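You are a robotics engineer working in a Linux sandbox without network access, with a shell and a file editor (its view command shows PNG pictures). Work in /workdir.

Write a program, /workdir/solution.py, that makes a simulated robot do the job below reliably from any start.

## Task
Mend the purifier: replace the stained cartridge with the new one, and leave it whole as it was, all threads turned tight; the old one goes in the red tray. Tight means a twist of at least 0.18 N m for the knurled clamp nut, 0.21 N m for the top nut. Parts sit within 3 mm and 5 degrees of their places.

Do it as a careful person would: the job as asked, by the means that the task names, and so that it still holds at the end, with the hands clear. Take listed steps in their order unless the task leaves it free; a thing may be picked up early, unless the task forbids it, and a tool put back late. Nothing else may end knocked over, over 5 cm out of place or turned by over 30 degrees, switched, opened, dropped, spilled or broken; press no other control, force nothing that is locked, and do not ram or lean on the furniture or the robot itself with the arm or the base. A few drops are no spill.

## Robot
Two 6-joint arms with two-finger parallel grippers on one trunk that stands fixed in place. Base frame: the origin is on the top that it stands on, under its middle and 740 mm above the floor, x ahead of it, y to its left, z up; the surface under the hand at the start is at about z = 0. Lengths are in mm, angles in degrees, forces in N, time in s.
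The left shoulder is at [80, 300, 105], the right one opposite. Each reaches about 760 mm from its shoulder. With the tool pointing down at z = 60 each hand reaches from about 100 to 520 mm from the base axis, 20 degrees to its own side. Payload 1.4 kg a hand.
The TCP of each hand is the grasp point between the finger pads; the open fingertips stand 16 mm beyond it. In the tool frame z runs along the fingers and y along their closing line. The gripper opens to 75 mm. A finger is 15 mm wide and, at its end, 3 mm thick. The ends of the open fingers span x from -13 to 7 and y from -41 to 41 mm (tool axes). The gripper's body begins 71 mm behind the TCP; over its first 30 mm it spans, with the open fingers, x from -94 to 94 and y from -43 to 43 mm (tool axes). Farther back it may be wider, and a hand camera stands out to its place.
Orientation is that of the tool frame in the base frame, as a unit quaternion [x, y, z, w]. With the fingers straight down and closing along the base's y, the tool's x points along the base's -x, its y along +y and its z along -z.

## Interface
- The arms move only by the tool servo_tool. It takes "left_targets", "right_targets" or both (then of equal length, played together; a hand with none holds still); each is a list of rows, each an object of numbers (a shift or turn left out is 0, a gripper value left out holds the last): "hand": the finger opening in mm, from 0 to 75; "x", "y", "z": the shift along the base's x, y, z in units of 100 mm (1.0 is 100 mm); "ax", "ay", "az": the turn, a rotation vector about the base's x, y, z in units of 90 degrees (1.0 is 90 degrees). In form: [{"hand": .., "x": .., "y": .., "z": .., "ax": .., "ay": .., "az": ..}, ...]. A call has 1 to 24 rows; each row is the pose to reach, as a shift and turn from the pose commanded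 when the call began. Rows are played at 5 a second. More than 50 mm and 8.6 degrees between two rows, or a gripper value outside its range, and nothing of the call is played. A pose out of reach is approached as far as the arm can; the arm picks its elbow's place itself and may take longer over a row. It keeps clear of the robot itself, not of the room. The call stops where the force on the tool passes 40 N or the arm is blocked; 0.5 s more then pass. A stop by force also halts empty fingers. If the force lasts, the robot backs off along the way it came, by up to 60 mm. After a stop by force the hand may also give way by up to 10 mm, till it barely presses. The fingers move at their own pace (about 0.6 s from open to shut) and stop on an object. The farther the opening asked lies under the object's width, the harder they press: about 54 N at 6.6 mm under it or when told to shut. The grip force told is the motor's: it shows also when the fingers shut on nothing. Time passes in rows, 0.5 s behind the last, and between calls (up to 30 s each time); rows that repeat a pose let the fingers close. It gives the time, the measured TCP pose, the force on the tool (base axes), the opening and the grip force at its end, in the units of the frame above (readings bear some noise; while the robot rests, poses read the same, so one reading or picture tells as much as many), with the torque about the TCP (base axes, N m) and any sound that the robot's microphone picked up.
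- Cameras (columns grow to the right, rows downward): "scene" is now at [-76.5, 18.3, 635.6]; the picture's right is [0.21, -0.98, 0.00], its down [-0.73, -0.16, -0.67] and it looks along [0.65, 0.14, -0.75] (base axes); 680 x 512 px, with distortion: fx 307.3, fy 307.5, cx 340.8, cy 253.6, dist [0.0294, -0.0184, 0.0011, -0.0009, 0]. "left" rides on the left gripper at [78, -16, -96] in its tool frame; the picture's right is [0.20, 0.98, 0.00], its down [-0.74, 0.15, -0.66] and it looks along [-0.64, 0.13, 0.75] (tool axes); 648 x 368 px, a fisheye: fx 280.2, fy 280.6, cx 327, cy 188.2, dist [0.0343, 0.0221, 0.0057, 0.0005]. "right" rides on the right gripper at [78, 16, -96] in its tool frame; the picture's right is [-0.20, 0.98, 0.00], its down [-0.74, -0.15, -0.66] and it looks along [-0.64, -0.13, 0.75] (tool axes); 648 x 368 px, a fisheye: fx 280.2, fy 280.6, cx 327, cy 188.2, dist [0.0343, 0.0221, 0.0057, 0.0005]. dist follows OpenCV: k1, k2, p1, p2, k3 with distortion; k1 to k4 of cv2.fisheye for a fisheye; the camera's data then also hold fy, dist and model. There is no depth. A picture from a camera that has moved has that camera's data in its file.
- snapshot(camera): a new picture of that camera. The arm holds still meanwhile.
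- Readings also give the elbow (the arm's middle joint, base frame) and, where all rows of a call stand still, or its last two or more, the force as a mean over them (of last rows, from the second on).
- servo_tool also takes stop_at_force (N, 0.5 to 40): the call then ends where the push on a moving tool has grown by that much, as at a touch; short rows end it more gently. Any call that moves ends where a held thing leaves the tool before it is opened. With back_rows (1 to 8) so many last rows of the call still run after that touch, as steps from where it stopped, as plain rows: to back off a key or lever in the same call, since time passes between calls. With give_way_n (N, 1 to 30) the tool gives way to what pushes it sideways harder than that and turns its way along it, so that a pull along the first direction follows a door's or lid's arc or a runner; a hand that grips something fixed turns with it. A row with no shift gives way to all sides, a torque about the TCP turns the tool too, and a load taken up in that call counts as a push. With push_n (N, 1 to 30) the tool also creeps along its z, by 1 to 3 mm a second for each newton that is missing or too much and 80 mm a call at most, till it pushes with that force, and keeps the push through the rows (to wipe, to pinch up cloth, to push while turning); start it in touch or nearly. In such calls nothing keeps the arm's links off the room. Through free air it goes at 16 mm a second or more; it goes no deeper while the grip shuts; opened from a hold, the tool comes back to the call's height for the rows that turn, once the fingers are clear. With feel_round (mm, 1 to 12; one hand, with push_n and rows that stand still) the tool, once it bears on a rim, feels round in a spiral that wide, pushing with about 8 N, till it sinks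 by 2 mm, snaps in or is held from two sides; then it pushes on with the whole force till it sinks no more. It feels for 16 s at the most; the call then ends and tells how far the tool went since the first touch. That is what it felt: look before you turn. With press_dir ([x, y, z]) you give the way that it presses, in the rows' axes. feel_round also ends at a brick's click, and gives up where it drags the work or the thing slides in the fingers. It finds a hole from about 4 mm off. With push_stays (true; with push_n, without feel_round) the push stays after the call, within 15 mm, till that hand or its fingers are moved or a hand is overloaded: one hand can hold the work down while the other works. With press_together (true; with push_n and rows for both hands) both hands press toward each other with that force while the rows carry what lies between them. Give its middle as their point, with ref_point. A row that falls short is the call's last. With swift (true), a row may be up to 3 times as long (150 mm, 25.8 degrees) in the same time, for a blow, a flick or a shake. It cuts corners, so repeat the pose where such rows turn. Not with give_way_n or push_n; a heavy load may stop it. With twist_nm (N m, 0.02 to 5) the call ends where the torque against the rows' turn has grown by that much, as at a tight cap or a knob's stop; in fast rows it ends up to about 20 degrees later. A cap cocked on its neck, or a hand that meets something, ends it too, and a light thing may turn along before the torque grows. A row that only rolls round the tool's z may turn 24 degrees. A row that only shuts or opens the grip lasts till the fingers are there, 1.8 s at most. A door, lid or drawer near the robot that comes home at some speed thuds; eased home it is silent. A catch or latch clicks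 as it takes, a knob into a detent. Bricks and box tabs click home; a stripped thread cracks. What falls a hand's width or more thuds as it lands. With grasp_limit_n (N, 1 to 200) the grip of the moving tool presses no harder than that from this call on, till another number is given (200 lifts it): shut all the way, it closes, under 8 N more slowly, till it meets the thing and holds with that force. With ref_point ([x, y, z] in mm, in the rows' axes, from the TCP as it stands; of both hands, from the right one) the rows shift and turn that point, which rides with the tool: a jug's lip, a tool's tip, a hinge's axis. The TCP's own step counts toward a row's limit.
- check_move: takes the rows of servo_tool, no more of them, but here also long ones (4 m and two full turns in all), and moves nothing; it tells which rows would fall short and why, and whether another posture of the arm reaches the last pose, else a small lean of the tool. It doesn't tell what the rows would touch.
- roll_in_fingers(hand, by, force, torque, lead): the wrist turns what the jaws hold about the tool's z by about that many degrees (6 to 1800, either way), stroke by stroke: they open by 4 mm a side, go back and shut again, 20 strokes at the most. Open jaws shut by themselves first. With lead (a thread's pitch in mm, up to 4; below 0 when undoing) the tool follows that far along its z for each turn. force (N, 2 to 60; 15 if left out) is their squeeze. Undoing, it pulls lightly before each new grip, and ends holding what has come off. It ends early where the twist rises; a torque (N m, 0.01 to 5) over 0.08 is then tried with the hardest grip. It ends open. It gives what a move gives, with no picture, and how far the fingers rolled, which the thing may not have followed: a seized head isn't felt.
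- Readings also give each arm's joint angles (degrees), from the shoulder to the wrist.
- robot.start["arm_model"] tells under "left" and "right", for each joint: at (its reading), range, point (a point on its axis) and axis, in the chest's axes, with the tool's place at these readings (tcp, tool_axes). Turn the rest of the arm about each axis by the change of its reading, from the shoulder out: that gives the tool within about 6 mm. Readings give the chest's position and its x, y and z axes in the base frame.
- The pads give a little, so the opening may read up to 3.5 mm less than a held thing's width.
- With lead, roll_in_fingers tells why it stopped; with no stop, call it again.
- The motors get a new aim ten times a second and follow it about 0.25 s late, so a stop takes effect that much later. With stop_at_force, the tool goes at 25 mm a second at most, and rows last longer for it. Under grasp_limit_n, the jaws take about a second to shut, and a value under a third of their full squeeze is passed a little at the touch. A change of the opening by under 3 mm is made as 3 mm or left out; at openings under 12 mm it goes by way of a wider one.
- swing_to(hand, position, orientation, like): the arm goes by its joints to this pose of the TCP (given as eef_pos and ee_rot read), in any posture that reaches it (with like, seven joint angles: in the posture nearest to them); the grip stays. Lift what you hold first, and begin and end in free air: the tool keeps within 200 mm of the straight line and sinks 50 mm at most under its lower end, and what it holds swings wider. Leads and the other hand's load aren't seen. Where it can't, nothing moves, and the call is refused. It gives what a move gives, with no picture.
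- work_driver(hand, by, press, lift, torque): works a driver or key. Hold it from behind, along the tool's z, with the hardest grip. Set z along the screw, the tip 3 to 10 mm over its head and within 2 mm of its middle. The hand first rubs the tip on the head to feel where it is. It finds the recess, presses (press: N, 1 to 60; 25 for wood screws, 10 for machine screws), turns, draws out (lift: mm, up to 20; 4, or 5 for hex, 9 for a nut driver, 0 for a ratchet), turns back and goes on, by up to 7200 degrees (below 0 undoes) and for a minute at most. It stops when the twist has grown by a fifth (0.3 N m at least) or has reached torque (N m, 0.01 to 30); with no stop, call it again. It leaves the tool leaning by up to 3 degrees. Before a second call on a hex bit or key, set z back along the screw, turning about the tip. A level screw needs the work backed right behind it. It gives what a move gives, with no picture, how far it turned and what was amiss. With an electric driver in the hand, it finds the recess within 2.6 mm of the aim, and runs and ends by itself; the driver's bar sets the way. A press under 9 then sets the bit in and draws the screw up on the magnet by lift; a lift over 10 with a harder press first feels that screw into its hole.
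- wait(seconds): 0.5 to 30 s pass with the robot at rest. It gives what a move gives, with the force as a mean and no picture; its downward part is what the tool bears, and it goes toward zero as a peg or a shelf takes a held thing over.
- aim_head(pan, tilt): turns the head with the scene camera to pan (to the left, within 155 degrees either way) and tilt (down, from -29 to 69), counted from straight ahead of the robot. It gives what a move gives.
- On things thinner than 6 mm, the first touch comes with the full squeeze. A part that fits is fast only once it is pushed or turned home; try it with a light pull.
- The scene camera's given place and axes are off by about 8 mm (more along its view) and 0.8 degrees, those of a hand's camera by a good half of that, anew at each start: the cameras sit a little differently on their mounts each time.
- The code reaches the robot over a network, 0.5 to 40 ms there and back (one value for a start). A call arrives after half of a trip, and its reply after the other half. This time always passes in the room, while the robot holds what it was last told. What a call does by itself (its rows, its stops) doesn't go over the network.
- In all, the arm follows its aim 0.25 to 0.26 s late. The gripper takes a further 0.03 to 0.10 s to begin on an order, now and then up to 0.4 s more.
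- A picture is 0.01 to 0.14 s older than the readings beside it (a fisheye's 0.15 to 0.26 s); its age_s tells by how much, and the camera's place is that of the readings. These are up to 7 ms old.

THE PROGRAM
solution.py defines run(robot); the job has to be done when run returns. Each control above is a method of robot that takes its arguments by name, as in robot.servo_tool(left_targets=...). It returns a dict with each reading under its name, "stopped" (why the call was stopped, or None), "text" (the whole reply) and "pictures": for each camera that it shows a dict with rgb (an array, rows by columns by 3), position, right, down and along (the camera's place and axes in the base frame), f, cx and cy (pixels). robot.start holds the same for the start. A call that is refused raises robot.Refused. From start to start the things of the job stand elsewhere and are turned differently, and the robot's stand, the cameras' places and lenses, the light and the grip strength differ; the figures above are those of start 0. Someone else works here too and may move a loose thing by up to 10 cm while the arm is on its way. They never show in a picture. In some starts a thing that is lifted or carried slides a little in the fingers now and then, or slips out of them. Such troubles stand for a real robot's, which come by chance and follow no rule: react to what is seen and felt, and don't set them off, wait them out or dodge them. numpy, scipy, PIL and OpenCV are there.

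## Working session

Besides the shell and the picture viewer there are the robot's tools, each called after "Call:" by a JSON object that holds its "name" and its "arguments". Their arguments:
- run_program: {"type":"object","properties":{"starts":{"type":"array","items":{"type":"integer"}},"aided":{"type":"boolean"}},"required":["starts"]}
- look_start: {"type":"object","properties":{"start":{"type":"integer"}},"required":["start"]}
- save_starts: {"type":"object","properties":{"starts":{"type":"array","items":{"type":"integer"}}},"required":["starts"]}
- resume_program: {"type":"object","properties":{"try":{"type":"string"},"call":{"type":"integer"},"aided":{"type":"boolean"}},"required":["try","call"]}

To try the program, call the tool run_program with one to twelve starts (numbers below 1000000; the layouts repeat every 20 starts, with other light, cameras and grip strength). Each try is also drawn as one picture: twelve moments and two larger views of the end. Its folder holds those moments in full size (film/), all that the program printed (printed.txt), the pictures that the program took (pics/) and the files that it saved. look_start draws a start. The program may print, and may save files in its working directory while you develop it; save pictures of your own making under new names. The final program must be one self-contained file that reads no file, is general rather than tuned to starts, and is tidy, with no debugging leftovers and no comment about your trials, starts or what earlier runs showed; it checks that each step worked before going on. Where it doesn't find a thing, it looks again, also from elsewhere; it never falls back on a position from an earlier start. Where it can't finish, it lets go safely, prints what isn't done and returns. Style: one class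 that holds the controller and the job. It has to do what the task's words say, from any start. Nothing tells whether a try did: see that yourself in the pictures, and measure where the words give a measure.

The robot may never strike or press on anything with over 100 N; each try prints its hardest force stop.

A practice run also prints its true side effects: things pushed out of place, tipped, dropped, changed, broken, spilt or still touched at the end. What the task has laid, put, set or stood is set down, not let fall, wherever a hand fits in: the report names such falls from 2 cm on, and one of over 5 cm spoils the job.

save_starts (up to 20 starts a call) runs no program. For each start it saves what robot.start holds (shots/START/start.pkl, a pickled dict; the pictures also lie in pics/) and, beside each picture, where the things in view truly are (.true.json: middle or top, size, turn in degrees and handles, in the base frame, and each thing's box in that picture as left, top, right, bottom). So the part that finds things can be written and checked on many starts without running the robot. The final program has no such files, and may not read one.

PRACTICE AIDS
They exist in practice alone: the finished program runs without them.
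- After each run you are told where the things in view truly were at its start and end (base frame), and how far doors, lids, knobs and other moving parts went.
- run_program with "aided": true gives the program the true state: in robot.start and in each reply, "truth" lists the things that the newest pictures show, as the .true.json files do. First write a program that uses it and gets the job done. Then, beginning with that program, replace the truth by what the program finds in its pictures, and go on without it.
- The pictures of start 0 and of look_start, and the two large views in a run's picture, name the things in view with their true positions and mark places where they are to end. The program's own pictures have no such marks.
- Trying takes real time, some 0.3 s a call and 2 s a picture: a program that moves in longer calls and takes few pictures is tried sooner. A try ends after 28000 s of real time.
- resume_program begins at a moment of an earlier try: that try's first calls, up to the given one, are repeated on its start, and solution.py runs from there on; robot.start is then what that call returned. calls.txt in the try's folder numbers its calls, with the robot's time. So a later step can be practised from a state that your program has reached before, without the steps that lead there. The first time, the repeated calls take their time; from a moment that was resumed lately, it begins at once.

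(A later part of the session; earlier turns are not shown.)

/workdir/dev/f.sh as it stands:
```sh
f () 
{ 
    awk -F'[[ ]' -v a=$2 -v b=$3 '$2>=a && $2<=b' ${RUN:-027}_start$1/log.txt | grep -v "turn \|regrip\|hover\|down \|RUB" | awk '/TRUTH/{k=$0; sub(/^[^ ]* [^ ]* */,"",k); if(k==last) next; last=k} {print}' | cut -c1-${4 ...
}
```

```bash
export RUN=028; source /workdir/dev/f.sh; cd /workdir/runs; f 61 110 143 190; echo; f 64 78 100 190
```

```text
[110 t204]   travel right [246.5 -66.8 172.1] hd 52 pitch 20 miss [ 0.5 -0.7  2.3] w 74.9
[111 t204]      TRUTH new cartridge [139.0, 25.0, 35.0] tilt 0 yaw 9.0
[111 t204]   sight right 181 [-0.7  1.3 -0.7] [ 0.2 -0.1 -0.3] s0.84 n181 drift [ 1.  -2.1] 2.3
[115 t208]   sight right 290 [ 0.3 -0.4 -1. ] [ 0.3 -0.2 -0.1] s0.80 n290 drift [-0.3  0.2] 0.1
[118 t211]   before shut housing [ -0.1   1.  104.8] hd 51.5 F [0.0, -0.5, -1.2] T [0.01, 0.01, 0.02] w 74.9
[119 t212]   shut True [-0.   0.9 24.8] hd 51.4 F [-0.3, 0.1, -0.3] T [0.01, -0.05, 0.01] w 56.5
[120 t215] INDUCED housing [250.2 -64.8 169. ]
[120 t215] SETBACK RuntimeError('the housing slipped out of the fingers') ['step:1806', 'pull_off:1663', 'slide:853', 'play:1961', 'check_hold:849']
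[120 t215] checkpoint stack ['clamp nut'] held None fitted 0 wall 990
[122 t215]      TRUTH purifier housing [249.0, -61.0, 79.0] tilt 0 yaw -119.0
[122 t215]   sight right 0 [0. 0. 0.] [ 0.  0. -0.] s0.18 n46 drift [0. 0.] 0.0
[122 t215]   on rod housing True -0.43 s0.45 n78
[122 t215] checkpoint stack ['housing'] held None fitted 0 wall 995
[123 t217]   travel right [247.2 -68.7 172.1] hd 51 pitch 20 miss [-0.2  0.9  0.4] w 74.6
[124 t217]   sight right 0 [0. 0. 0.] [ 0. -0.  0.] s0.45 n72 drift [0. 0.] 0.0
[125 t221]   travel right [ 268.4 -336.7  196.3] hd -10 pitch 16 miss [-0.2 -0.7 -0.1] w 74.6
[127 t224]   travel right [ 194.4 -136.5  196.3] hd 51 pitch 17 miss [-0.1  0.7 -0. ] w 74.6
[128 t224]   sight right 130 [-0. -0.  0.] [ 0.2 -0.   0. ] s0.62 n130 drift [-0.2  2.2] -0.2
[128 t224] SETBACK RuntimeError('the purifier was not where it was expected') ['step:1806', 'pull_off:1657', 'grip_on_rod:1598', 'seek_purifier:1195']
[128 t224] checkpoint stack ['housing'] held None fitted 0 wall 1031
[129 t226]   travel right [248.3 -68.5 172.1] hd 51 pitch 19 miss [-0.8 -1.2 -0.5] w 74.6
[130 t226]   sight right 0 [0. 0. 0.] [-0.  0. -0.] s0.46 n75 drift [0. 0.] 0.0
[131 t229]   travel right [ 268.4 -336.7  196.3] hd -10 pitch 16 miss [0.9 0.7 0.4] w 74.6
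[133 t232]   travel right [ 194.4 -136.5  196.3] hd 51 pitch 16 miss [-0.3  0.1 -0.4] w 74.6
[134 t232]   sight right 132 [-0.  -0.  -0.1] [ 0.2 -0.   0. ] s0.63 n132 drift [-0.3  2.1] -0.2
[134 t232] SETBACK RuntimeError('the purifier was not where it was expected') ['step:1806', 'pull_off:1657', 'grip_on_rod:1598', 'seek_purifier:1195']
[134 t232] checkpoint stack ['housing'] held None fitted 0 wall 1066
[135 t236]   travel right [ 268.4 -336.7  196.3] hd -10 pitch 16 miss [ 0.9 -0.5  0.4] w 74.6
[137 t237]   spot new cartridge True [139.5  20.4  37.2] [0. 0. 1.] ['1.00/0.96']
[137 t237]   spot top nut True [ 386.2 -180.6    5.6] [0. 0. 1.] ['0.87/0.86', '0.87/0.93', '0.84/1.00']
[137 t237]   spot tray True [ 242.6 -313.5   -0. ] ['1.00/0.96']
[137 t237] checkpoint stack ['housing'] held None fitted 0 wall 1081
[138 t242]   travel right [249.7 -69.4 172.1] hd 75 pitch 20 miss [ 0.2  0.7 -0.3] w 74.6
[139 t242]   sight right 0 [0. 0. 0.] [ 0. -0.  0.] s0.46 n71 drift [0. 0.] -0.0
[140 t246]   travel right [ 268.4 -336.7  196.3] hd -10 pitch 16 miss [ 0.1 -0.1  0.2] w 74.6
[142 t249]   travel right [ 194.4 -136.5  196.3] hd 50 pitch 16 miss [-0.7  1.1  0.1] w 74.6
[143 t249]   sight right 129 [-0.  -0.   0.1] [0.2 0.  0. ] s0.62 n129 drift [0.1 2.3] -0.2
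[143 t249] SETBACK RuntimeError('the purifier was not where it was expected') ['step:1806', 'pull_off:1657', 'grip_on_rod:1598', 'seek_purifier:1195']
[143 t249] checkpoint stack ['housing'] held None fitted 0 wall 1126

[80 t136]      TRUTH top nut [226.0, -154.0, 16.0] tilt 85 yaw -159.0
[80 t136]   sight right 293 [-0.6 -0.8 -0.1] [-0.1 -0.1 -0. ] s0.83 n293 drift [0.3 0.5] 0.0
[83 t139]   before shut housing [  0.1   0.2 103.1] hd 9.6 F [-0.7, -0.4, -0.3] T [-0.01, -0.02, 0.0] w 74.7
[84 t140]   shut True [-0.3  1.  23.3] hd 9.6 F [0.7, -0.1, -0.4] T [0.04, -0.02, 0.02] w 55.5
[85 t143] INDUCED housing [369.9 -43.6 169.6]
[85 t143] SETBACK RuntimeError('the housing slipped out of the fingers') ['step:1806', 'pull_off:1663', 'slide:853', 'play:1961', 'check_hold:849']
[85 t143] checkpoint stack ['clamp nut'] held None fitted 0 wall 714
[87 t144]      TRUTH purifier housing [370.0, -37.0, 93.0] tilt 4 yaw -66.0
[87 t144]   sight right 0 [0. 0. 0.] [-0. -0.  0.] s0.18 n39 drift [0. 0.] -0.0
[87 t144]   on rod housing True 13.4 s0.82 n130
[87 t144] checkpoint stack ['housing'] held None fitted 0 wall 720
[88 t146]   travel right [362.7 -44.6 171.6] hd 10 pitch 25 miss [ 0.9 -0.1  0.5] w 74.6
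[89 t146]   sight right 0 [0. 0. 0.] [-0. -0.  0.] s0.44 n64 drift [0. 0.] -0.0
[90 t149]   travel right [ 268.5 -336.7  196.3] hd -10 pitch 16 miss [-0.6 -0.5  0.2] w 74.6
[92 t152]   travel right [ 282.2 -114.5  196. ] hd 39 pitch 21 miss [-1.3 -1.5 -0.8] w 74.6
[93 t152]   sight right 134 [-0.1  0.  -0.3] [ 0.1 -0.2  0. ] s0.68 n134 drift [0.3 0.4] -0.0
[93 t152] SETBACK RuntimeError('the purifier was not where it was expected') ['step:1806', 'pull_off:1657', 'grip_on_rod:1598', 'seek_purifier:1195']
[93 t152] checkpoint stack ['housing'] held None fitted 0 wall 747
[94 t155]   travel right [365.6 -41.9 171.6] hd 10 pitch 26 miss [-0.3 -0.1  0.1] w 74.6
[95 t155]   sight right 0 [0. 0. 0.] [ 0. -0.  0.] s0.42 n59 drift [0. 0.] -0.0
[96 t158]   travel right [ 268.5 -336.7  196.3] hd -10 pitch 16 miss [0.5 1.5 0.2] w 74.6
[98 t161]   travel right [ 282.2 -114.5  196. ] hd 39 pitch 21 miss [-0.3 -0.9  1.3] w 74.6
[99 t161]   sight right 134 [-0.1  0.  -0.3] [-0.  -0.2  0. ] s0.68 n134 drift [ 0.7 -0.5] -0.1
[99 t161] SETBACK RuntimeError('the purifier was not where it was expected') ['step:1806', 'pull_off:1657', 'grip_on_rod:1598', 'seek_purifier:1195']
[99 t161] checkpoint stack ['housing'] held None fitted 0 wall 775
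```

```bash
cd /workdir/dev; cat v1.py; cat t8.py t9.py; ls ../runs/028_start61 | head -30 | tr '\n' ' '
```

```text
"v1.py run calls... : raw views, turned upright"
from T import *
ims=[]
for c in sys.argv[2:]:
    d=pickle.load(open(glob.glob(f'/workdir/runs/{sys.argv[1]}')[0]+f'/v{c}.pkl','rb')); im=d['pic']['rgb'][:,:,::-1]
    im=im[::-1,::-1] if d['camera']!='scene' else cv2.resize(im,(489,368)); im=np.pad(im,((0,0),(0,648-im.shape[1]),(0,0))).copy(); cv2.putText(im,c,(5,20),0,.7,(0,255,255),2); ims.append(im)
while len(ims)%2: ims.append(0*ims[0])
cv2.imwrite('/workdir/pics/a.png',np.vstack([np.hstack(ims[i:i+2]) for i in range(0,len(ims),2)]))
from T import *
import re,copy
def restore(d):
    m=Mender.__new__(Mender); m.__dict__.update(copy.deepcopy(d['state'])); m.reading=d['reading']; [m.__dict__.setdefault(k,x) for k,x in dict(spout_ends=[1,-1],board=None,missed=[],repeats=0,tumbled=[],upside_down=None,mapped=True).items()]; return m,make_view(d['pic'],d['pose'].copy(),None if d['tool'] is None else d['tool'].copy(),d['opening'])
if __name__=='__main__':
  res={}
  for s in (0,1,4,6,9,11,13,16):
    L=open(f'/workdir/runs/016_start{s}/log.txt').read().splitlines(); seen=set()
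    for i,l in enumerate(L):
        g=re.match(r'\[(\d+) t\d+\]\s+before shut ([a-z ]+) \[\s*(\S+)\s+(\S+)',l)
        if g and abs(float(g[3]))<5 and abs(float(g[4]))<5 and g[2] not in seen:
            name=g[2]; seen.add(name); n=int(g[1])
            while not os.path.exists(f'/workdir/runs/016_start{s}/v{n}.pkl'): n-=1
            d=pickle.load(open(f'/workdir/runs/016_start{s}/v{n}.pkl','rb')); m,v=restore(d); hand=d['camera']
            st=m.stack; m.stack=st[:-1] if name not in('housing',) else st
            ok=m.sight_purifier(hand,v); size=PARTS[name]
            seat=m.purifier@pose((size.seat+size.height/2)*UP)
            f=fit_body(v,size.solids,seat,spread([4,4,4],1),[(m.purifier,FRAME)],reaches=(9,6,4,3,2,2))
            R=pose(turn=[0,0,heading_of(v.tool)])[:3,:3]; e=(f.pose[:3,3]-seat[:3,3])@R
            res.setdefault(name,[]).append(e); print(s,n,name,hand,ok,e,turn_of(f.pose@inv(seat))@R,round(f.support,2),f.count)
  for k,e in res.items(): print(k,np.median(e,0),np.std(e,0))
"state pkl -> Mender with readings made from the joints"
from t8 import *
from p1 import desc
def load(run,n):
    f=f'/workdir/runs/{run}/state{n}.pkl'
    if not os.path.exists(f): return restore(pickle.load(open(f'/workdir/runs/{run}/v{n}.pkl','rb')))[0]
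    m=Mender.__new__(Mender); m.__dict__.update(pickle.load(open(f,'rb'))); m.reading={}
    for h in HANDS:
        L=forward(m.arms[h],m.arms[h].joints)[0]; m.reading[h+'_eef_pos']=L[:3,3].tolist(); m.reading[h+'_ee_rot']=Rotation.from_matrix(L[:3,:3]).as_quat().tolist()
        m.reading[h+'_gripper_width']=PARTS[m.held.name].width if m.load_of(h) else 75
    return m
class Stop(Exception): pass
def route(m,hand,goal,opening=None,every=2):
    def play(hand,targets,*a,**k):
        arm=m.arms[hand]; j=arm.joints
        for i,T in enumerate(targets):
            j=solve_joints(arm,T,j,margin=-3); t=true_tool(arm,j)
            if i%every==0: print(i,T[:3,3].round(),'hd',round(heading_of(T)),'p',round(pitch_of(T)),'room',m.room(hand,[T],m.opening(hand),load=m.load_of(hand)).round(),'elbow',t.points[2].round(),'wrist',t.points[3].round(),j.round())
        raise Stop
    m.play=play
    try: m.travel(hand,goal,opening)
    except Stop: pass
calls.txt film film.png log.txt pics printed.txt solution.py state0.pkl state101.pkl state109.pkl state120.pkl state122.pkl state128.pkl state134.pkl state137.pkl state143.pkl state146.pkl state152.pkl state155.pkl state161.pkl state164.pkl state170.pkl state173.pkl state179.pkl state182.pkl state188.pkl state191.pkl state197.pkl state200.pkl state206.pkl 
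```

```bash
export RUN=028; source /workdir/dev/f.sh; cd /workdir/runs; grep -n "INDUCED\|SETBACK" 028_start63/log.txt | cut -c1-170 | head -20; echo;  grep -n "INDUCED\|SETBACK" 028_start68/log.txt | cut -c1-170 | head -20
```

```text
59:[89 t157] INDUCED top nut [249.6  63.6 215.1]
60:[89 t157] SETBACK RuntimeError('the top nut slipped out of the fingers') ['step:1800', 'park:1499', 'travel:1923', 'travel:960', 'play:1961', 'check_hold:849']
72:[99 t167] INDUCED housing [189.9  86.4 157.5]
73:[99 t167] SETBACK RuntimeError('the housing slipped out of the fingers') ['step:1806', 'pull_off:1663', 'slide:853', 'play:1961', 'check_hold:849']
87:[110 t178] INDUCED housing [190.1  84.5 154.5]
88:[110 t178] SETBACK RuntimeError('the housing slipped out of the fingers') ['step:1806', 'pull_off:1663', 'slide:853', 'play:1961', 'check_hold:849']
108:[122 t196] SETBACK RuntimeError('the purifier was not where it was expected') ['step:1806', 'pull_off:1657', 'grip_on_rod:1598', 'seek_purifier:1195']
193:[223 t376] INDUCED old cartridge [186.9  88.5 140.5]
194:[223 t376] SETBACK RuntimeError('the old cartridge slipped out of the fingers') ['step:1804', 'pull_off:1663', 'slide:853', 'play:1961', 'check_hold:849']
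389:[447 t715] SETBACK RuntimeError('the top nut sits badly in the fingers') ['step:1810', 'put_on:1743', 'bring_over_rod:1679']
401:[466 t739] SETBACK RuntimeError('the top nut sits badly in the fingers') ['step:1810', 'put_on:1743', 'bring_over_rod:1679']
417:[487 t769] SETBACK RuntimeError('the top nut sits badly in the fingers') ['step:1810', 'put_on:1743', 'bring_over_rod:1679']
433:[510 t808] SETBACK RuntimeError('the top nut sits badly in the fingers') ['step:1810', 'put_on:1743', 'bring_over_rod:1679']
449:[532 t835] SETBACK RuntimeError('the top nut sits badly in the fingers') ['step:1810', 'put_on:1743', 'bring_over_rod:1679']
465:[553 t864] SETBACK RuntimeError('the top nut sits badly in the fingers') ['step:1810', 'put_on:1743', 'bring_over_rod:1679']
481:[576 t902] SETBACK RuntimeError('the top nut sits badly in the fingers') ['step:1810', 'put_on:1743', 'bring_over_rod:1679']
497:[596 t927] SETBACK RuntimeError('the top nut sits badly in the fingers') ['step:1810', 'put_on:1743', 'bring_over_rod:1679']
513:[617 t957] SETBACK RuntimeError('the top nut sits badly in the fingers') ['step:1810', 'put_on:1743', 'bring_over_rod:1679']

115:[162 t306] INDUCED clamp nut [394.5 136.3 202.3]
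116:[162 t306] SETBACK RuntimeError('the clamp nut slipped out of the fingers') ['step:1800', 'park:1499', 'travel:1923', 'travel:960', 'play:1961', 'check_hold:849']
167:[220 t382] INDUCED new cartridge [228.8  48.9 161.3]
168:[220 t382] SETBACK RuntimeError('the new cartridge slipped out of the fingers') ['step:1810', 'put_on:1743', 'bring_over_rod:1685', 'travel:1923', 'travel:960', 'play
234:[279 t450] INDUCED disc [311.7 186.2 107.4]
235:[279 t450] SETBACK RuntimeError('the disc slipped out of the fingers') ['step:1810', 'put_on:1743', 'bring_over_rod:1685', 'travel:1923', 'travel:960', 'play:1961', '
285:[322 t500] SETBACK RuntimeError('the clamp nut sits badly in the fingers') ['step:1810', 'put_on:1743', 'bring_over_rod:1679']
301:[342 t524] INDUCED clamp nut [225.5  70.2  88.3]
302:[342 t524] SETBACK RuntimeError('the clamp nut slipped out of the fingers') ['step:1810', 'put_on:1743', 'bring_over_rod:1685', 'travel:1923', 'travel:960', 'play:196
```

```bash
export RUN=028; source /workdir/dev/f.sh; cd /workdir/runs; f 63 89 99 190; echo ...;  f 63 436 490 190; echo; f 68 305 345 190
```

```text
[89 t157] INDUCED top nut [249.6  63.6 215.1]
[89 t157] SETBACK RuntimeError('the top nut slipped out of the fingers') ['step:1800', 'park:1499', 'travel:1923', 'travel:960', 'play:1961', 'check_hold:849']
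[89 t157] checkpoint stack ['housing'] held None fitted 0 wall 792
[91 t158]      TRUTH top nut [438.0, 142.0, 16.0] tilt 85 yaw 48.0
[91 t158]   spot top nut True [443.7 125.5  11.5] [0. 0. 1.] ['0.92/1.00', '0.90/0.76', '0.32/0.46']
[91 t158] checkpoint stack ['housing'] held None fitted 0 wall 797
[93 t161]   travel left [190.4  86.4 172.1] hd -59 pitch 20 miss [-0.9  0.5 -0.7] w 74.5
[94 t161]   sight left 207 [ 1.1 -0.4 -0.5] [-0.1  0.3 -0.2] s0.81 n207 drift [-2.   0.7] 1.9
[97 t163]   sight left 320 [-0.2 -0.1 -0.9] [-0.2  0.1 -0.2] s0.88 n320 drift [0.1 0.1] 0.2
[97 t163]   before shut housing [ -0.1  -0.1 104.4] hd -58.6 F [-0.2, -0.4, 0.9] T [-0.04, 0.01, 0.02] w 74.5
[98 t165]   shut True [-0.3  0.4 24.4] hd -58.6 F [0.1, 0.0, -0.2] T [0.06, 0.03, 0.0] w 56.5
[99 t167] INDUCED housing [189.9  86.4 157.5]
[99 t167] SETBACK RuntimeError('the housing slipped out of the fingers') ['step:1806', 'pull_off:1663', 'slide:853', 'play:1961', 'check_hold:849']
[99 t167] checkpoint stack ['clamp nut'] held None fitted 0 wall 834
...
[436 t704]   spot top nut True [435.7 123.6  15.5] [0. 0. 1.] ['0.96/0.98', '0.95/0.98', '0.93/0.65']
[443 t710]   spot top nut True [433.8 122.9  16. ] [0. 0. 1.] ['0.96/0.97', '0.94/0.68', '0.79/0.50']
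[444 t712]   before shut top nut [245.6  35.   20.1] hd -24.8 F [1.6, -0.3, 0.0] T [0.05, 0.04, 0.01] w 54.0
[445 t713]   shut True [245.3  35.3   6.7] hd -24.8 F [1.4, -0.5, 0.4] T [-0.01, -0.01, 0.0] w 30.5
[447 t715]   grip top nut S0.83 [ 3.9  0.4 -2.1] [ -0.1 -18.8   0. ] s0.83 n30 w 30.5
[447 t715] SETBACK RuntimeError('the top nut sits badly in the fingers') ['step:1810', 'put_on:1743', 'bring_over_rod:1679']
[447 t715] checkpoint stack ['housing'] held top nut fitted 4 wall 3689
[448 t720]   travel left [277.7 477.7  59.9] hd 39 pitch 2 miss [2.2 0.5 1.1] w 30.5
[449 t720]   grip top nut S0.83 [ 0.2  0.1 -0.2] [-0.1 -0.4  0. ] s0.83 n29 w 30.5
[453 t725]   press 7.2 [ 90.8 390.8   7.2] hd 39.3 F [1.0, -0.4, 7.4] T [-0.03, 0.06, -0.02] w 30.5
[455 t728] checkpoint stack ['housing'] held None fitted 4 wall 3735
[456 t729]   travel left [276.  475.9  63.3] hd 39 pitch 20 miss [1.4 1.  1.9] w 54.5
[457 t729]   spot top nut True [273.4 473.   14.7] [0. 0. 1.] ['0.95/0.98', '0.92/0.69', '0.92/0.71']
[460 t732]   spot top nut True [272.3 471.   16.6] [0. 0. 1.] ['0.94/0.97', '0.94/0.95', '0.90/0.66']
[463 t736]   before shut top nut [ 84.9 382.7  22. ] hd 39.0 F [-0.3, -0.3, -0.9] T [-0.05, 0.05, -0.01] w 54.5
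[464 t737]   shut True [ 84.9 382.4   8.5] hd 39.1 F [-0.1, 0.6, -0.5] T [0.02, 0.01, -0.04] w 30.5
[466 t739]   grip top nut S0.84 [ 2.6  0.5 -2.5] [ -0.2 -18.3   0. ] s0.84 n31 w 30.5
[466 t739] SETBACK RuntimeError('the top nut sits badly in the fingers') ['step:1810', 'put_on:1743', 'bring_over_rod:1679']
[466 t739] checkpoint stack ['housing'] held top nut fitted 4 wall 3771
[468 t744]   travel left [268.2 336.8 196.3] hd 10 pitch 16 miss [-0.9  0.2  0. ] w 30.5
[470 t745]   spot old cartridge False   ['0.42/0.82', '0.41/0.63', '0.37/0.42']
[470 t745]   spot tray True [ 306.6 -226.8    0. ] ['1.00/0.96']
[470 t745] checkpoint stack ['housing'] held top nut fitted 4 wall 3799
[471 t751]   travel left [319.4 398.   59.9] hd 61 pitch 2 miss [ 2.1 -0.8  1.2] w 30.5
[472 t751]   grip top nut S0.86 [ 0.1  0.  -0.2] [-0.1 -0.3  0. ] s0.86 n31 w 30.5
[474 t754]   press 5.5 [131.6 313.3   5.5] hd 61.3 F [0.2, -0.1, 3.9] T [0.03, 0.0, 0.02] w 30.5
[476 t757] checkpoint stack ['housing'] held None fitted 4 wall 3843
[477 t760]   travel left [318.  397.5  61.6] hd 61 pitch 20 miss [1.4 0.7 2.4] w 54.5
[478 t760]   spot top nut True [316.4 396.   15.5] [0. 0. 1.] ['0.95/0.94', '0.92/0.73', '0.92/0.68']
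[483 t765]   spot top nut True [316.9 395.1  15.2] [0. 0. 1.] ['0.94/0.98', '0.94/1.00', '0.90/0.65']
[484 t767]   before shut top nut [129.2 307.1  20.1] hd 61.2 F [-0.7, 0.4, 0.7] T [-0.02, 0.05, -0.05] w 54.5
[485 t768]   shut True [129.4 307.3   6.6] hd 61.1 F [0.4, 0.5, 0.3] T [-0.01, -0.02, -0.01] w 30.8
[487 t769]   grip top nut S0.84 [ 1.9  0.7 -1.4] [ -0.2 -20.    0.1] s0.84 n31 w 30.8
[487 t769] SETBACK RuntimeError('the top nut sits badly in the fingers') ['step:1810', 'put_on:1743', 'bring_over_rod:1679']
[487 t769] checkpoint stack ['housing'] held top nut fitted 4 wall 3879
[489 t776]   travel left [268.2 336.8 196.3] hd 10 pitch 16 miss [-1.2  0.3 -0.7] w 30.8

[308 t480]      TRUTH pressure disc [401.0, 145.0, 100.0] tilt 1 yaw -118.0
[308 t480]   grip disc S0.85 [-1.2 -0.2  0.8] [-0.1  0.3  0. ] s0.85 n71 w 38.9
[308 t480]   sight left 287 [ 0.4 -0.1 -0.4] [ 0.  -0.2 -0. ] s0.78 n287 drift [-0.1  0. ] 0.0
[308 t480]   GATE disc 94.0 calls 11 [ 0.2  0.1 93.3]
[311 t484]      TRUTH pressure disc [401.0, 145.0, 100.0] tilt 0 yaw -118.0
[311 t484]   sight left 215 [-0.3  0.1 -0. ] [-0.1 -0.2  0. ] s0.69 n215 drift [ 0.2 -0.1] -0.2
[311 t484]   on rod disc True -0.74 s0.15 n15
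[311 t484] checkpoint stack ['disc'] held None fitted 2 wall 2477
[312 t490]   travel left [263.2 277.4  54.1] hd 55 pitch 20 miss [ 2.2 -1.3  1.5] w 47.8
[313 t490]   spot clamp nut True [261.3 284.   11.7] [0. 0. 1.] ['0.81/0.88', '0.81/0.88', '0.63/0.43']
[316 t494]   spot clamp nut True [261.4 282.9  12.5] [0. 0. 1.] ['0.81/0.91', '0.81/0.88', '0.63/0.41']
[319 t498]   before shut clamp nut [-136.8  148.5   17.3] hd 54.6 F [0.6, 0.8, -0.6] T [0.02, 0.01, 0.02] w 47.8
[320 t499]   shut True [-136.   147.6    5.5] hd 54.1 F [2.4, -0.3, -0.4] T [-0.06, 0.0, -0.02] w 23.2
[322 t500]   grip clamp nut S0.97 [ 0.2  0.3 -0.1] [ -0.1 -20.9   0. ] s0.97 n59 w 23.2
[322 t500] SETBACK RuntimeError('the clamp nut sits badly in the fingers') ['step:1810', 'put_on:1743', 'bring_over_rod:1679']
[322 t500] checkpoint stack ['disc'] held clamp nut fitted 2 wall 2546
[324 t506]   travel left [219.9  79.6  52.8] hd -54 pitch -1 miss [ 1.7 -0.1 -0. ] w 23.2
[325 t506]   grip clamp nut S1.00 [-0.9 -0.1  1.2] [-0.3 -0.2  0. ] s1.00 n60 w 23.2
[328 t510]   press 0.7 [-177.3  -55.1    0.7] hd -53.9 F [0.4, -0.6, 4.8] T [0.1, 0.07, 0.08] w 23.2
[330 t512] checkpoint stack ['disc'] held None fitted 2 wall 2607
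[331 t514]   travel left [217.6  82.7  52.7] hd -54 pitch 20 miss [1.6 0.2 1.9] w 48.3
[332 t514]   spot clamp nut True [219.4  80.8   9.3] [0. 0. 1.] ['1.00/0.96']
[335 t516]   spot clamp nut True [218.4  80.    9.6] [0. 0. 1.] ['1.00/0.94']
[338 t520]   before shut clamp nut [-178.9  -55.2   14.9] hd -53.8 F [0.4, -0.6, 0.0] T [0.0, 0.03, 0.04] w 48.3
[339 t521]   shut True [-178.7  -54.8    2.9] hd -53.9 F [0.5, 0.5, -1.0] T [0.03, -0.02, 0.05] w 23.2
[341 t522]   grip clamp nut S0.98 [ 1.6  0.2 -1.1] [ 0.2  0.1 -0. ] s0.98 n60 w 23.2
[342 t524] INDUCED clamp nut [225.5  70.2  88.3]
[342 t524] SETBACK RuntimeError('the clamp nut slipped out of the fingers') ['step:1810', 'put_on:1743', 'bring_over_rod:1685', 'travel:1923', 'travel:960', 'play:1961', 'check_hold:849']
[342 t524] checkpoint stack ['disc'] held None fitted 2 wall 2660
[344 t525]      TRUTH knurled clamp nut [223.0, 94.0, 7.0] tilt 0 yaw 148.0
[344 t525]   spot clamp nut True [217.6  81.9   8.7] [0. 0. 1.] ['0.85/0.92', '0.61/0.36']
[344 t525] checkpoint stack ['disc'] held None fitted 2 wall 2666
[345 t529]   travel left [268.5 336.7 196.3] hd 10 pitch 16 miss [ 2.3 -0.8  0.3] w 75.0
```

```bash
cd /workdir/dev; python v1.py 028_start63 443 447 457 466; cat v4.py
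```

```text
"v4.py name run:call... : the fits of a loose part, zoomed"
from t8 import *
name=sys.argv[1]; ims=[]
for a in sys.argv[2:]:
    r,n=a.split(':'); d=pickle.load(open(f'/workdir/runs/{r}/v{n}.pkl','rb')); m,v=restore(d); S=PARTS[name].solids; last=m.loose.get(name)
    fits=find_body(v,S,stances_of(name),m.floors(name),m.screens(v,[name]),last,True)
    print(n,'last',None if last is None else (last[:3,3].round(),last[:3,2].round(2)),[(float(round(f.score,2)),float(round(f.support,2)),f.count,f.pose[:3,3].round().tolist(),f.pose[:3,2].round(2).tolist()) for f in fits[:3]])
    P=fits[0].pose if fits else last; c=pixels(v,P[:3,3][None])[0]; h=int(max(25,1.3*max(PARTS[name].height,2*PARTS[name].radius)*280/norm(P[:3,3]-v.pose[:3,3]))); h=min(h,180)
    x,y=np.clip(c,h,np.array(v.image.shape[1::-1])-h).astype(int); K=max(2,200//h)
    im=overlay(v,[(model_edges(v,S,P,[],True),P)],S=K,box=(x-h,y-h,x+h,y+h)); im=cv2.resize(im,(330,330)); cv2.putText(im,n,(5,20),0,.7,(0,255,255),2); ims.append(im)
cv2.imwrite('/workdir/pics/a.png',np.hstack(ims))
```

View /workdir/pics/a.png

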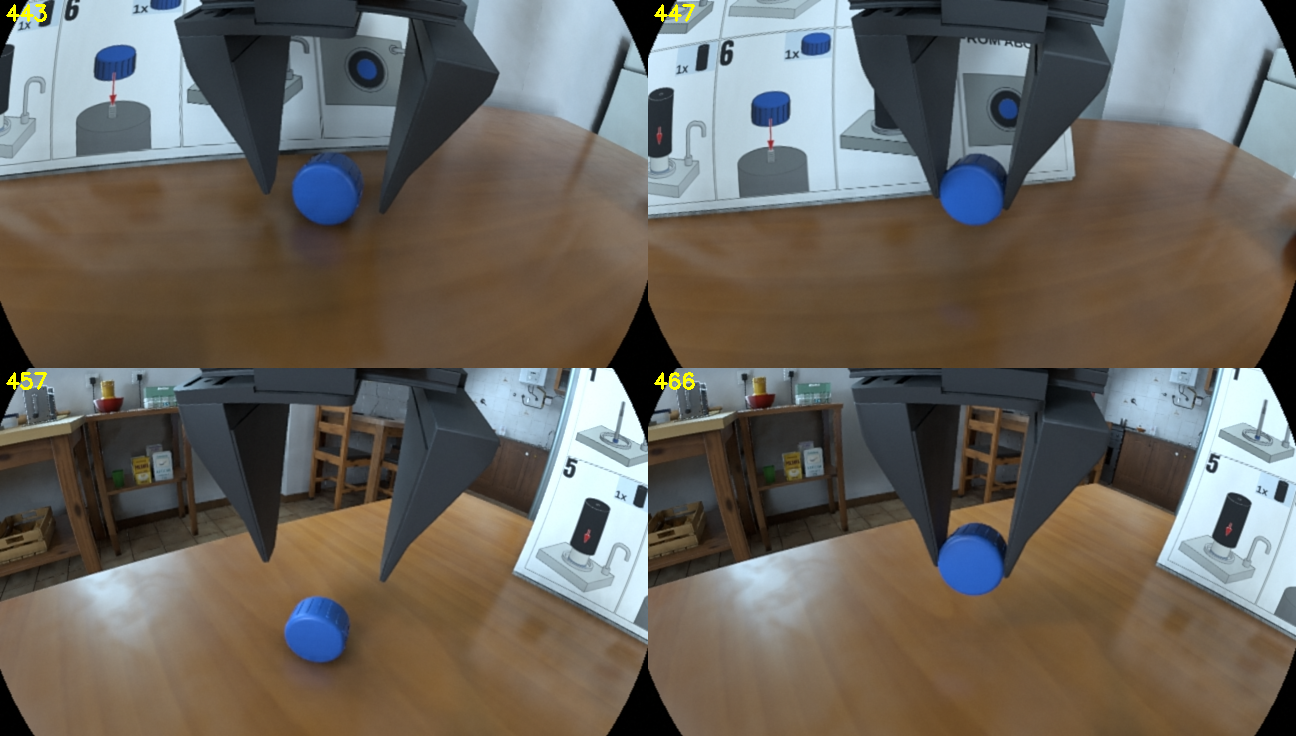

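```bash
export RUN=028; source /workdir/dev/f.sh; cd /workdir/runs; grep -n "INDUCED\|SETBACK\|  ! " 028_start76/log.txt | cut -c1-210 | head -30; echo; awk -F'[[ ]' '$2>=118 && $2<=152' 028_start76/log.txt | cut -c1-200 | tail -42
```

```text
49:[66 t128] INDUCED top nut [ 249.5 -103.   208.8]
50:[66 t128] SETBACK RuntimeError('the top nut slipped out of the fingers') ['step:1800', 'park:1499', 'travel:1923', 'travel:960', 'play:1961', 'check_hold:849']
120:[148 t279] SETBACK RuntimeError('the clamp nut slipped out of the fingers') ['step:1806', 'pull_off:1660', 'unscrew:1647', 'regrip:1900', 'regrip:1631', 'play:1962', 'play:1904', 'play:840', 'check_hold:849
246:[235 t413] INDUCED clamp nut [202.9 -98.8 228.5]
247:[235 t413] SETBACK RuntimeError('the clamp nut slipped out of the fingers') ['step:1802', 'stand_up:1539', 'park:1499', 'travel:1923', 'travel:960', 'play:1961', 'check_hold:849']
324:[287 t497]   ! servo_tool stopped in row 2 (right hand): the force on the tool passed its limit at 46 N (the readings are from after the stop); the commanded pose is now the measured one {}
325:[287 t497] SETBACK RuntimeError('the right hand was stopped') ['step:1802', 'stand_up:1539', 'park:1499', 'travel:1923', 'travel:962', 'settle:869']
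327:[289 t500]   ! servo_tool stopped in row 3 (right hand): the force on the tool passed its limit at 47 N (the readings are from after the stop); the commanded pose is now the measured one {}
328:[289 t500] SETBACK RuntimeError('the right hand was stopped') ['step:1800', 'park:1499', 'travel:1923', 'travel:962', 'settle:869']
337:[296 t514]   ! servo_tool stopped in row 2 (right hand): the force on the tool passed its limit at 52 N (the readings are from after the stop); the commanded pose is now the measured one {}
338:[296 t514] SETBACK RuntimeError('the right hand was stopped') ['step:1800', 'park:1499', 'travel:1923', 'travel:962', 'settle:869']
347:[304 t531]   ! servo_tool stopped in row 2 (right hand): the force on the tool passed its limit at 56 N (the readings are from after the stop); the commanded pose is now the measured one {}
348:[304 t531] SETBACK RuntimeError('the right hand was stopped') ['step:1800', 'park:1499', 'travel:1923', 'travel:962', 'settle:869']
357:[310 t540]   ! servo_tool stopped in row 9 (right hand): the force on the tool passed its limit at 52 N (the readings are from after the stop); the commanded pose is now the measured one {}
358:[310 t540] SETBACK RuntimeError('the right hand was stopped on its way') ['step:1800', 'park:1499', 'travel:1923', 'travel:961']
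360:[311 t542]   ! servo_tool stopped in row 4 (right hand): the force on the tool passed its limit at 53 N (the readings are from after the stop); the commanded pose is now the measured one {}
361:[311 t542] SETBACK RuntimeError('the right hand was stopped on its way') ['step:1800', 'park:1499', 'travel:1923', 'travel:961']
370:[318 t554]   ! servo_tool stopped in row 1 (right hand): the force on the tool passed its limit at 47 N (the readings are from after the stop); the commanded pose is now the measured one {}
371:[318 t554] SETBACK RuntimeError('the right hand was stopped') ['step:1800', 'park:1499', 'travel:1923', 'travel:962', 'settle:869']
380:[326 t569]   ! servo_tool stopped in row 2 (right hand): the force on the tool passed its limit at 47 N (the readings are from after the stop); the commanded pose is now the measured one {}
381:[326 t569] SETBACK RuntimeError('the right hand was stopped') ['step:1800', 'park:1499', 'travel:1923', 'travel:962', 'settle:869']
390:[333 t585]   ! servo_tool stopped in row 23 (right hand): the force on the tool passed its limit at 44 N (the readings are from after the stop); the commanded pose is now the measured one {}
391:[333 t585] SETBACK RuntimeError('the right hand was stopped on its way') ['step:1800', 'park:1499', 'travel:1923', 'travel:961']
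400:[339 t600]   ! servo_tool stopped in row 23 (right hand): the force on the tool passed its limit at 44 N (the readings are from after the stop); the commanded pose is now the measured one {}
401:[339 t600] SETBACK RuntimeError('the right hand was stopped on its way') ['step:1800', 'park:1499', 'travel:1923', 'travel:961']
410:[344 t609]   ! servo_tool stopped in row 9 (right hand): the force on the tool passed its limit at 57 N (the readings are from after the stop); the commanded pose is now the measured one {}
411:[344 t609] SETBACK RuntimeError('the right hand was stopped on its way') ['step:1800', 'park:1499', 'travel:1923', 'travel:961']
412:[345 t614]   ! servo_tool stopped in row 20 (right hand): the force on the tool passed its limit at 54 N (the readings are from after the stop); the commanded pose is now the measured one {}
413:[346 t615]   ! servo_tool stopped in row 2 (right hand): the force on the tool changed by as much as was asked; the commanded pose now lies on the row's line, as far along as the tool got {}

[119 t199]   before shut clamp nut [ -0.    0.1 117.5] hd 59.1 F [0.6, -0.4, 0.5] T [0.01, -0.03, 0.03] w 47.8
[120 t200]   shut True [ -0.1  -0.2 107.8] hd 59.1 F [0.1, -0.3, 1.9] T [-0.09, -0.19, -0.02] w 24.6
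[121 t202]   turn 79 h108.1 (1,) None [ -0.7  -0.2 108.4] hd -222.0 F [-1.3, -2.7, -1.7] T [0.01, 0.04, -0.04] w 24.6
[122 t205]   regrip [  0.4  -1.  107.8] hd -20.8 F [0.6, 0.1, 0.2] T [-0.24, 0.09, -0.02] w 24.2
[123 t208]   turn 238 h108.7 (1,) None [ -1.3   0.6 107.5] hd -221.2 F [-1.2, 0.6, -3.0] T [-0.03, -0.02, -0.02] w 23.4
[124 t211]   regrip [ -0.   -0.7 107.6] hd -20.7 F [-0.3, -1.2, -1.2] T [-0.03, 0.04, 0.01] w 24.8
[125 t213]   turn 398 h109.2 (1,) None [ -1.3   0.6 107.4] hd -221.0 F [-0.2, 0.9, -0.5] T [-0.02, -0.09, -0.04] w 24.6
[126 t217]   regrip [  0.3  -0.6 109.1] hd -21.0 F [1.0, 0.2, -1.2] T [-0.22, 0.21, 0.02] w 23.4
[127 t219]   turn 557 h109.8 (1,) None [ -1.7   0.8 108.8] hd -221.4 F [0.2, 1.1, -0.6] T [-0.24, 0.26, -0.06] w 23.4
[128 t222]   regrip [  0.8  -0.9 108.7] hd -21.1 F [-0.3, -1.1, -0.7] T [-0.02, -0.02, -0.03] w 24.8
[129 t225]   turn 717 h110.3 (1,) None [ -1.9   1.  108.4] hd -220.7 F [-2.1, 0.8, -3.5] T [-0.01, -0.14, 0.01] w 24.6
[130 t228]   regrip [  1.2  -1.3 110.6] hd -20.9 F [0.3, -0.6, 0.1] T [-0.12, 0.1, 0.01] w 23.4
[131 t230]   turn 877 h110.9 (1,) None [ -2.    0.9 110.3] hd -221.0 F [0.7, 3.2, -1.1] T [-0.32, 0.05, -0.04] w 23.4
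[132 t234]   regrip [  0.4  -0.8 110.6] hd -20.8 F [-1.0, -0.9, -0.1] T [0.03, -0.02, 0.03] w 24.8
[133 t236]   turn 1037 h111.4 (1,) None [ -1.3   0.6 110.3] hd -221.0 F [-1.2, -0.4, -0.6] T [-0.01, -0.1, -0.01] w 24.6
[134 t239]   regrip [  1.   -0.9 112.1] hd -21.1 F [-0.1, -0.4, 0.0] T [-0.02, 0.01, 0.0] w 23.7
[135 t242]   turn 1197 h112.0 (8,) None [ -1.3   0.6 112.4] hd -220.4 F [-2.1, 1.0, -7.6] T [0.2, -0.3, 0.01] w 23.4
[136 t245]   regrip [  0.5  -1.1 112. ] hd -21.2 F [-0.5, -1.0, -0.1] T [0.08, -0.01, -0.02] w 24.6
[137 t247]   turn 1358 h112.5 (8,) None [ -1.1  -0.  112.7] hd -220.6 F [-1.4, 2.0, -5.0] T [0.06, -0.29, -0.06] w 24.6
[138 t251]   regrip [ -0.2  -2.  112.1] hd -20.7 F [0.0, -0.6, 0.2] T [-0.12, 0.05, -0.01] w 24.2
[139 t253]   turn 1518 h113.1 (8,) None [ -1.1  -3.  113. ] hd -220.6 F [-2.3, -1.0, -7.4] T [0.16, -0.27, -0.01] w 23.4
[140 t256]   regrip [ -1.2  -5.1 113.2] hd -20.8 F [0.0, -0.5, 0.1] T [-0.06, 0.06, -0.02] w 24.6
[141 t259]   turn 1678 h113.7 (8,) None [ -2.9  -3.1 113.7] hd -220.8 F [-1.6, -1.2, -6.8] T [0.14, -0.24, -0.02] w 24.6
[142 t262]   regrip [ -1.3  -5.1 113.4] hd -20.7 F [-0.3, -1.9, 0.5] T [0.24, -0.17, 0.05] w 23.8
[143 t264]   turn 1838 h114.2 (8,) None [ -1.6  -5.  114.7] hd -220.8 F [-2.3, -0.8, -6.2] T [0.08, -0.3, -0.02] w 23.4
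[144 t268]   regrip [ -0.5  -8.  114. ] hd -20.6 F [0.4, -1.4, 0.4] T [-0.01, 0.0, 0.08] w 25.0
[145 t270]   turn 1997 h114.8 (8,) None [ -4.1  -4.8 115.6] hd -220.9 F [-3.1, -0.5, -7.8] T [0.13, -0.26, 0.03] w 24.8
[146 t274]   regrip [  0.7 -11.4 114.8] hd -20.9 F [1.2, -2.3, 0.1] T [0.1, 0.04, 0.01] w 23.4
[147 t276]   turn 2158 h115.3 (8,) None [ -6.4  -5.2 116.8] hd -220.5 F [-1.8, -0.5, -5.9] T [0.33, -0.09, -0.03] w 23.0
[148 t279] SETBACK RuntimeError('the clamp nut slipped out of the fingers') ['step:1806', 'pull_off:1660', 'unscrew:1647', 'regrip:1900', 'regrip:1631', 'play:1962', 'play:1904', 'play:840', 'check_ho
[148 t279] checkpoint stack ['clamp nut'] held None fitted 0 wall 1494
[151 t282]      TRUTH top nut [386.0, -304.0, 9.0] tilt 0 yaw -41.0
[151 t282]   sight right 0 [0. 0. 0.] [-0. -0. -0.] s0.49 n168 drift [0. 0.] 0.0
[151 t282]   on rod clamp nut False 0.0 s0.11 n9
[152 t282]      TRUTH top nut [386.0, -304.0, 9.0] tilt 0 yaw -41.0
[152 t282]   spot clamp nut False   ['0.56/0.49', '0.54/0.49', '0.54/0.46']
```

```bash
cd /workdir/runs; cat > ../dev/s1.py <<'E'
import re,glob,sys
for f in sorted(glob.glob('/workdir/runs/02[2-9]_start*/log.txt')):
    L=open(f).read().splitlines(); out=[]; cur=None
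    for i,l in enumerate(L):
        g=re.search(r'before shut (\w+ nut)',l)
        if g: name=g[1]
        g=re.search(r'turn (-?\d+) h(\S+) \((-?\d+),.*?\[\s*(\S+)\s+(\S+)\s+(\S+?)\s*\] hd \S+ F \[(\S+), (\S+), (\S+)\]',l)
        if g: cur=(name,int(g[1]),float(g[2]),float(g[4]),float(g[5]),float(g[6])); Fs=(Fs if 'Fs' in dir() else [])+[float(g[9])]
        elif cur and 'regrip' not in l and 'TRUTH' not in l and '  ! ' not in l:
            s=next((x for x in L[i:] if 'sight' in x and 'drift' in x),'')
            d=re.search(r'drift \[\s*(\S+)\s+(\S+?)\s*\] (\S+)',s)
            out.append(f"{cur[0][0]}{cur[1]/360:.1f} dz{cur[5]-cur[2]:.0f} F{min(Fs):.0f} off{(cur[3]**2+cur[4]**2)**.5:.0f} d{(float(d[1])**2+float(d[2])**2)**.5:.0f}/{float(d[3]):.0f}" if d else '?'); cur=None; Fs=[]
    if out: print(f.split('/')[-2][:3]+f.split('/')[-2][9:],' | '.join(out))
E
python ../dev/s1.py | cut -c1-170
```

```text
02241 t6.4 dz8 F-8 off1 d1/1 | c6.5 dz8 F-6 off1 d1/1 | c-6.1 dz0 F-0 off1 d0/0 | t-6.0 dz-0 F-1 off3 d0/1
02243 t6.1 dz9 F-7 off1 d1/-0 | c6.4 dz6 F-6 off3 d2/2 | c-6.1 dz-1 F-0 off1 d0/-0 | t-6.0 dz-1 F-0 off0 d0/-0
02244 t6.2 dz7 F-6 off1 d1/0 | c6.4 dz6 F-6 off1 d1/-0
02248 t6.2 dz7 F-7 off1 d1/0 | c6.4 dz7 F-6 off1 d1/-0 | c-6.1 dz1 F-0 off0 d0/-0 | t-6.0 dz2 F-1 off2 d2/-4
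02250 t6.2 dz7 F-6 off1 d0/0 | c6.4 dz6 F-4 off1 d1/-0 | c-6.1 dz-0 F-1 off1 d1/-0 | t-6.0 dz0 F-2 off2 d0/-0
02252 t6.2 dz7 F-6 off0 d1/1 | c6.2 dz7 F-6 off1 d1/0 | c-6.1 dz-0 F-1 off4 d1/0 | t-6.0 dz0 F-0 off2 d1/0
02253 t6.2 dz7 F-4 off1 d1/0 | c6.5 dz7 F-4 off1 d1/-0 | c-6.2 dz1 F-0 off1 d1/0 | t-6.0 dz1 F-2 off0 d1/-0
02254 t6.2 dz7 F-7 off1 d1/1 | c6.4 dz8 F-6 off1 d1/-0 | c-6.1 dz-0 F-0 off0 d1/0 | t-6.0 dz1 F-0 off4 d5/-3
02255 t6.2 dz8 F-8 off1 d1/2 | c6.4 dz6 F-5 off1 d1/-0 | c-6.2 dz0 F-1 off0 d0/0 | t-6.0 dz-0 F-1 off1 d1/-0
02257 t6.1 dz9 F-6 off1 d1/-0 | c6.4 dz7 F-6 off1 d1/-0 | c0.2 dz8 F-0 off8 d4/0 | c-6.1 dz-0 F-0 off0 d1/0 | t-6.0 dz-0 F-1 off1 d0/-0
02258 t6.4 dz8 F-7 off1 d1/0 | c6.4 dz6 F-7 off1 d0/-0 | ?
02259 t6.4 dz7 F-8 off2 d0/2 | c6.4 dz7 F-7 off4 d2/2 | c-6.2 dz1 F-5 off3 d1/-0 | t-6.0 dz-0 F-1 off2 d0/0
02458 c-6.2 dz0 F-1 off1 d1/-0 | t-6.0 dz0 F-1 off2 d1/-1
02558 c-6.2 dz-0 F-0 off1 d1/-0 | t-6.0 dz0 F-1 off1 d1/-1
02760 t6.4 dz8 F-6 off1 d1/-0 | c6.4 dz7 F-6 off1 d1/-0 | c-6.1 dz1 F-0 off2 d0/0
02766 t6.2 dz8 F-6 off1 d1/0
02767 t6.2 dz8 F-6 off1 d1/-0 | c6.4 dz7 F-5 off2 d2/0 | c-6.1 dz0 F-2 off2 d1/0
02861 t6.5 dz9 F-8 off1 d2/2
02863 t6.1 dz8 F-8 off1 d2/2 | c6.4 dz7 F-6 off4 d3/3 | c-6.2 dz1 F-1 off5 d0/-0
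02864 t6.1 dz7 F-8 off8 d0/-1
02868 t6.2 dz7 F-4 off2 d1/0 | c6.4 dz7 F-5 off0 d1/-0 | c-6.0 dz1 F-3 off1 d0/-1 | t-6.0 dz0 F-0 off0 d0/-0
02870 t6.1 dz9 F-6 off1 d1/0 | c6.4 dz7 F-4 off0 d1/-0 | c-6.1 dz0 F-1 off2 d1/-0 | t-6.0 dz-0 F-1 off1 d0/-0
02872 t6.2 dz8 F-9 off1 d1/1 | c6.4 dz7 F-6 off3 d0/1 | c-6.1 dz0 F-0 off2 d1/-0
02873 t6.2 dz8 F-10 off1 d3/1 | c6.4 dz8 F-9 off5 d3/1 | c-6.1 dz-0 F-0 off3 d1/0
02874 t6.2 dz8 F-7 off0 d3/2 | c6.4 dz7 F-6 off0 d1/-0 | c-6.1 dz1 F-1 off1 d1/-0 | t-6.0 dz0 F-0 off1 d0/-0
02876 t6.4 dz8 F-8 off1 d1/1 | c6.0 dz2 F-8 off8 d0/0
02877 t6.4 dz8 F-6 off1 d0/0 | c6.4 dz8 F-5 off1 d1/0 | c0.7 dz6 F-2 off18 d4/0 | c-6.1 dz-0 F0 off1 d1/-0 | t-6.0 dz-0 F-0 off1 d1/-0
02878 t6.4 dz8 F-5 off0 d1/2 | c6.4 dz6 F-6 off0 d0/0 | c-6.0 dz1 F-2 off1 d1/0 | t-6.0 dz0 F-1 off2 d0/-1
02879 t6.0 dz7 F-5 off2 d2/2 | c6.5 dz7 F-4 off2 d0/1 | c0.7 dz7 F-2 off11 d3/-0 | c-6.0 dz1 F-2 off2 d1/-0 | t-6.0 dz0 F-1 off2 d0/0
```

```bash
cd /workdir/runs; n=$(grep -n "SETBACK.*clamp nut" 028_start79/log.txt | head -1 | cut -d: -f1); sed -n "$((n-4)),$((n+34))p" 028_start79/log.txt | grep -v TRUTH | cut -c1-190; grep -h "foot" 028_start79/printed.txt | head -3
```

```text
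[157 t280]   grip clamp nut S0.98 [ 0.4  0.3 -3.9] [ 0.1  1.1 -0. ] s0.98 n63 w 23.0
[157 t280] checkpoint stack ['disc'] held clamp nut fitted 0 wall 1470
[158 t282] INDUCED clamp nut [214.3  75.9 201.8]
[158 t282] SETBACK RuntimeError('the clamp nut slipped out of the fingers') ['step:1800', 'park:1499', 'travel:1923', 'travel:960', 'play:1961', 'check_hold:849']
[158 t282] checkpoint stack ['disc'] held None fitted 0 wall 1478
[160 t283]   sight left 163 [0.  0.2 0.8] [-0.  -0.2 -0.1] s0.72 n163 drift [-0.1 -0.4] 0.6
[160 t283]   on rod clamp nut True 7.35 s0.75 n58
[160 t283] checkpoint stack ['clamp nut'] held None fitted 0 wall 1485
[161 t285]   travel left [211.3  81.1 172.1] hd -55 pitch 20 miss [ 1.1 -2.1  0.5] w 48.0
[162 t285]   sight left 243 [ 0.  -0.4 -0.2] [ 0.  -0.1 -0.1] s0.72 n243 drift [-0.   0.4] 0.1
[162 t285]   on rod clamp nut True 7.16 s0.88 n70
[165 t288]   sight left 334 [ 0.5 -0.3 -0.3] [-0. -0.  0.] s0.76 n334 drift [-0.3  0.2] -0.0
[167 t290]   before shut clamp nut [ -0.3  -0.2 125.2] hd -55.4 F [0.5, -0.4, 0.6] T [0.02, -0.01, 0.01] w 48.0
[168 t291]   shut True [ -0.5  -0.2 113.2] hd -55.4 F [1.0, 0.1, -0.7] T [-0.22, -0.16, 0.0] w 23.0
[169 t293]   turn 77 h113.4 (1,) None [ -4.   -3.  112.5] hd 21.7 F [0.3, 1.2, 0.7] T [-0.14, 0.15, -0.49] w 23.4
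[170 t296]   regrip [ -0.1  -1.3 114. ] hd -135.6 F [-0.5, -0.7, 1.2] T [0.03, 0.04, 0.02] w 25.0
[171 t299]   turn 237 h114.0 (8,) None [ -9.   -6.9 121. ] hd 24.2 F [-2.4, -1.5, -2.1] T [-0.05, 0.03, 0.0] w 23.4
[174 t303]   grip clamp nut S1.00 [ 7.3 -0.1 -0.9] [-0.2 -1.   0.1] s1.00 n58 w 23.4
[174 t303] checkpoint stack ['disc'] held clamp nut fitted 0 wall 1604
[175 t309]   travel left [121.1 -29.1  53.1] hd -95 pitch 19 miss [0.1 0.2 0.1] w 23.0
[176 t309]   grip clamp nut S1.00 [ 0.4  0.3 -0.9] [ 0.1 -1.6 -0. ] s1.00 n56 w 23.0
[180 t313]   press 2.3 [ -92.  -121.2    2.4] hd -94.9 F [-0.3, -0.3, -0.3] T [0.0, -0.01, -0.02] w 23.0
[182 t315] checkpoint stack ['disc'] held None fitted 0 wall 1656
[184 t320]   travel left [211.   81.7 172.1] hd -55 pitch 20 miss [ 0.   0.6 -0.3] w 62.1
[185 t320]   sight left 216 [1.1 3.  0.3] [ 0.3 -0.   0. ] s0.62 n216 drift [-1.2 -3.2] -0.0
[189 t324]   sight left 277 [ 1.   1.  -0.6] [0.1 0.1 0.1] s0.58 n277 drift [-0.6 -0.6] -0.2
[192 t327]   before shut disc [  0.7  -0.6 107.7] hd -55.1 F [-1.2, 1.5, -1.9] T [-0.03, 0.0, 0.01] w 62.1
[193 t329]   shut True [ 0.4 -0.3 96.1] hd -55.1 F [0.4, 0.0, -0.1] T [-0.05, 0.01, 0.02] w 38.1
[195 t331]   grip disc S0.79 [-0.7  0.2 -1.5] [ 0.1  1.1 -0. ] s0.36 n30 w 38.1
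[195 t331] checkpoint stack ['old cartridge'] held disc fitted 0 wall 1717
```

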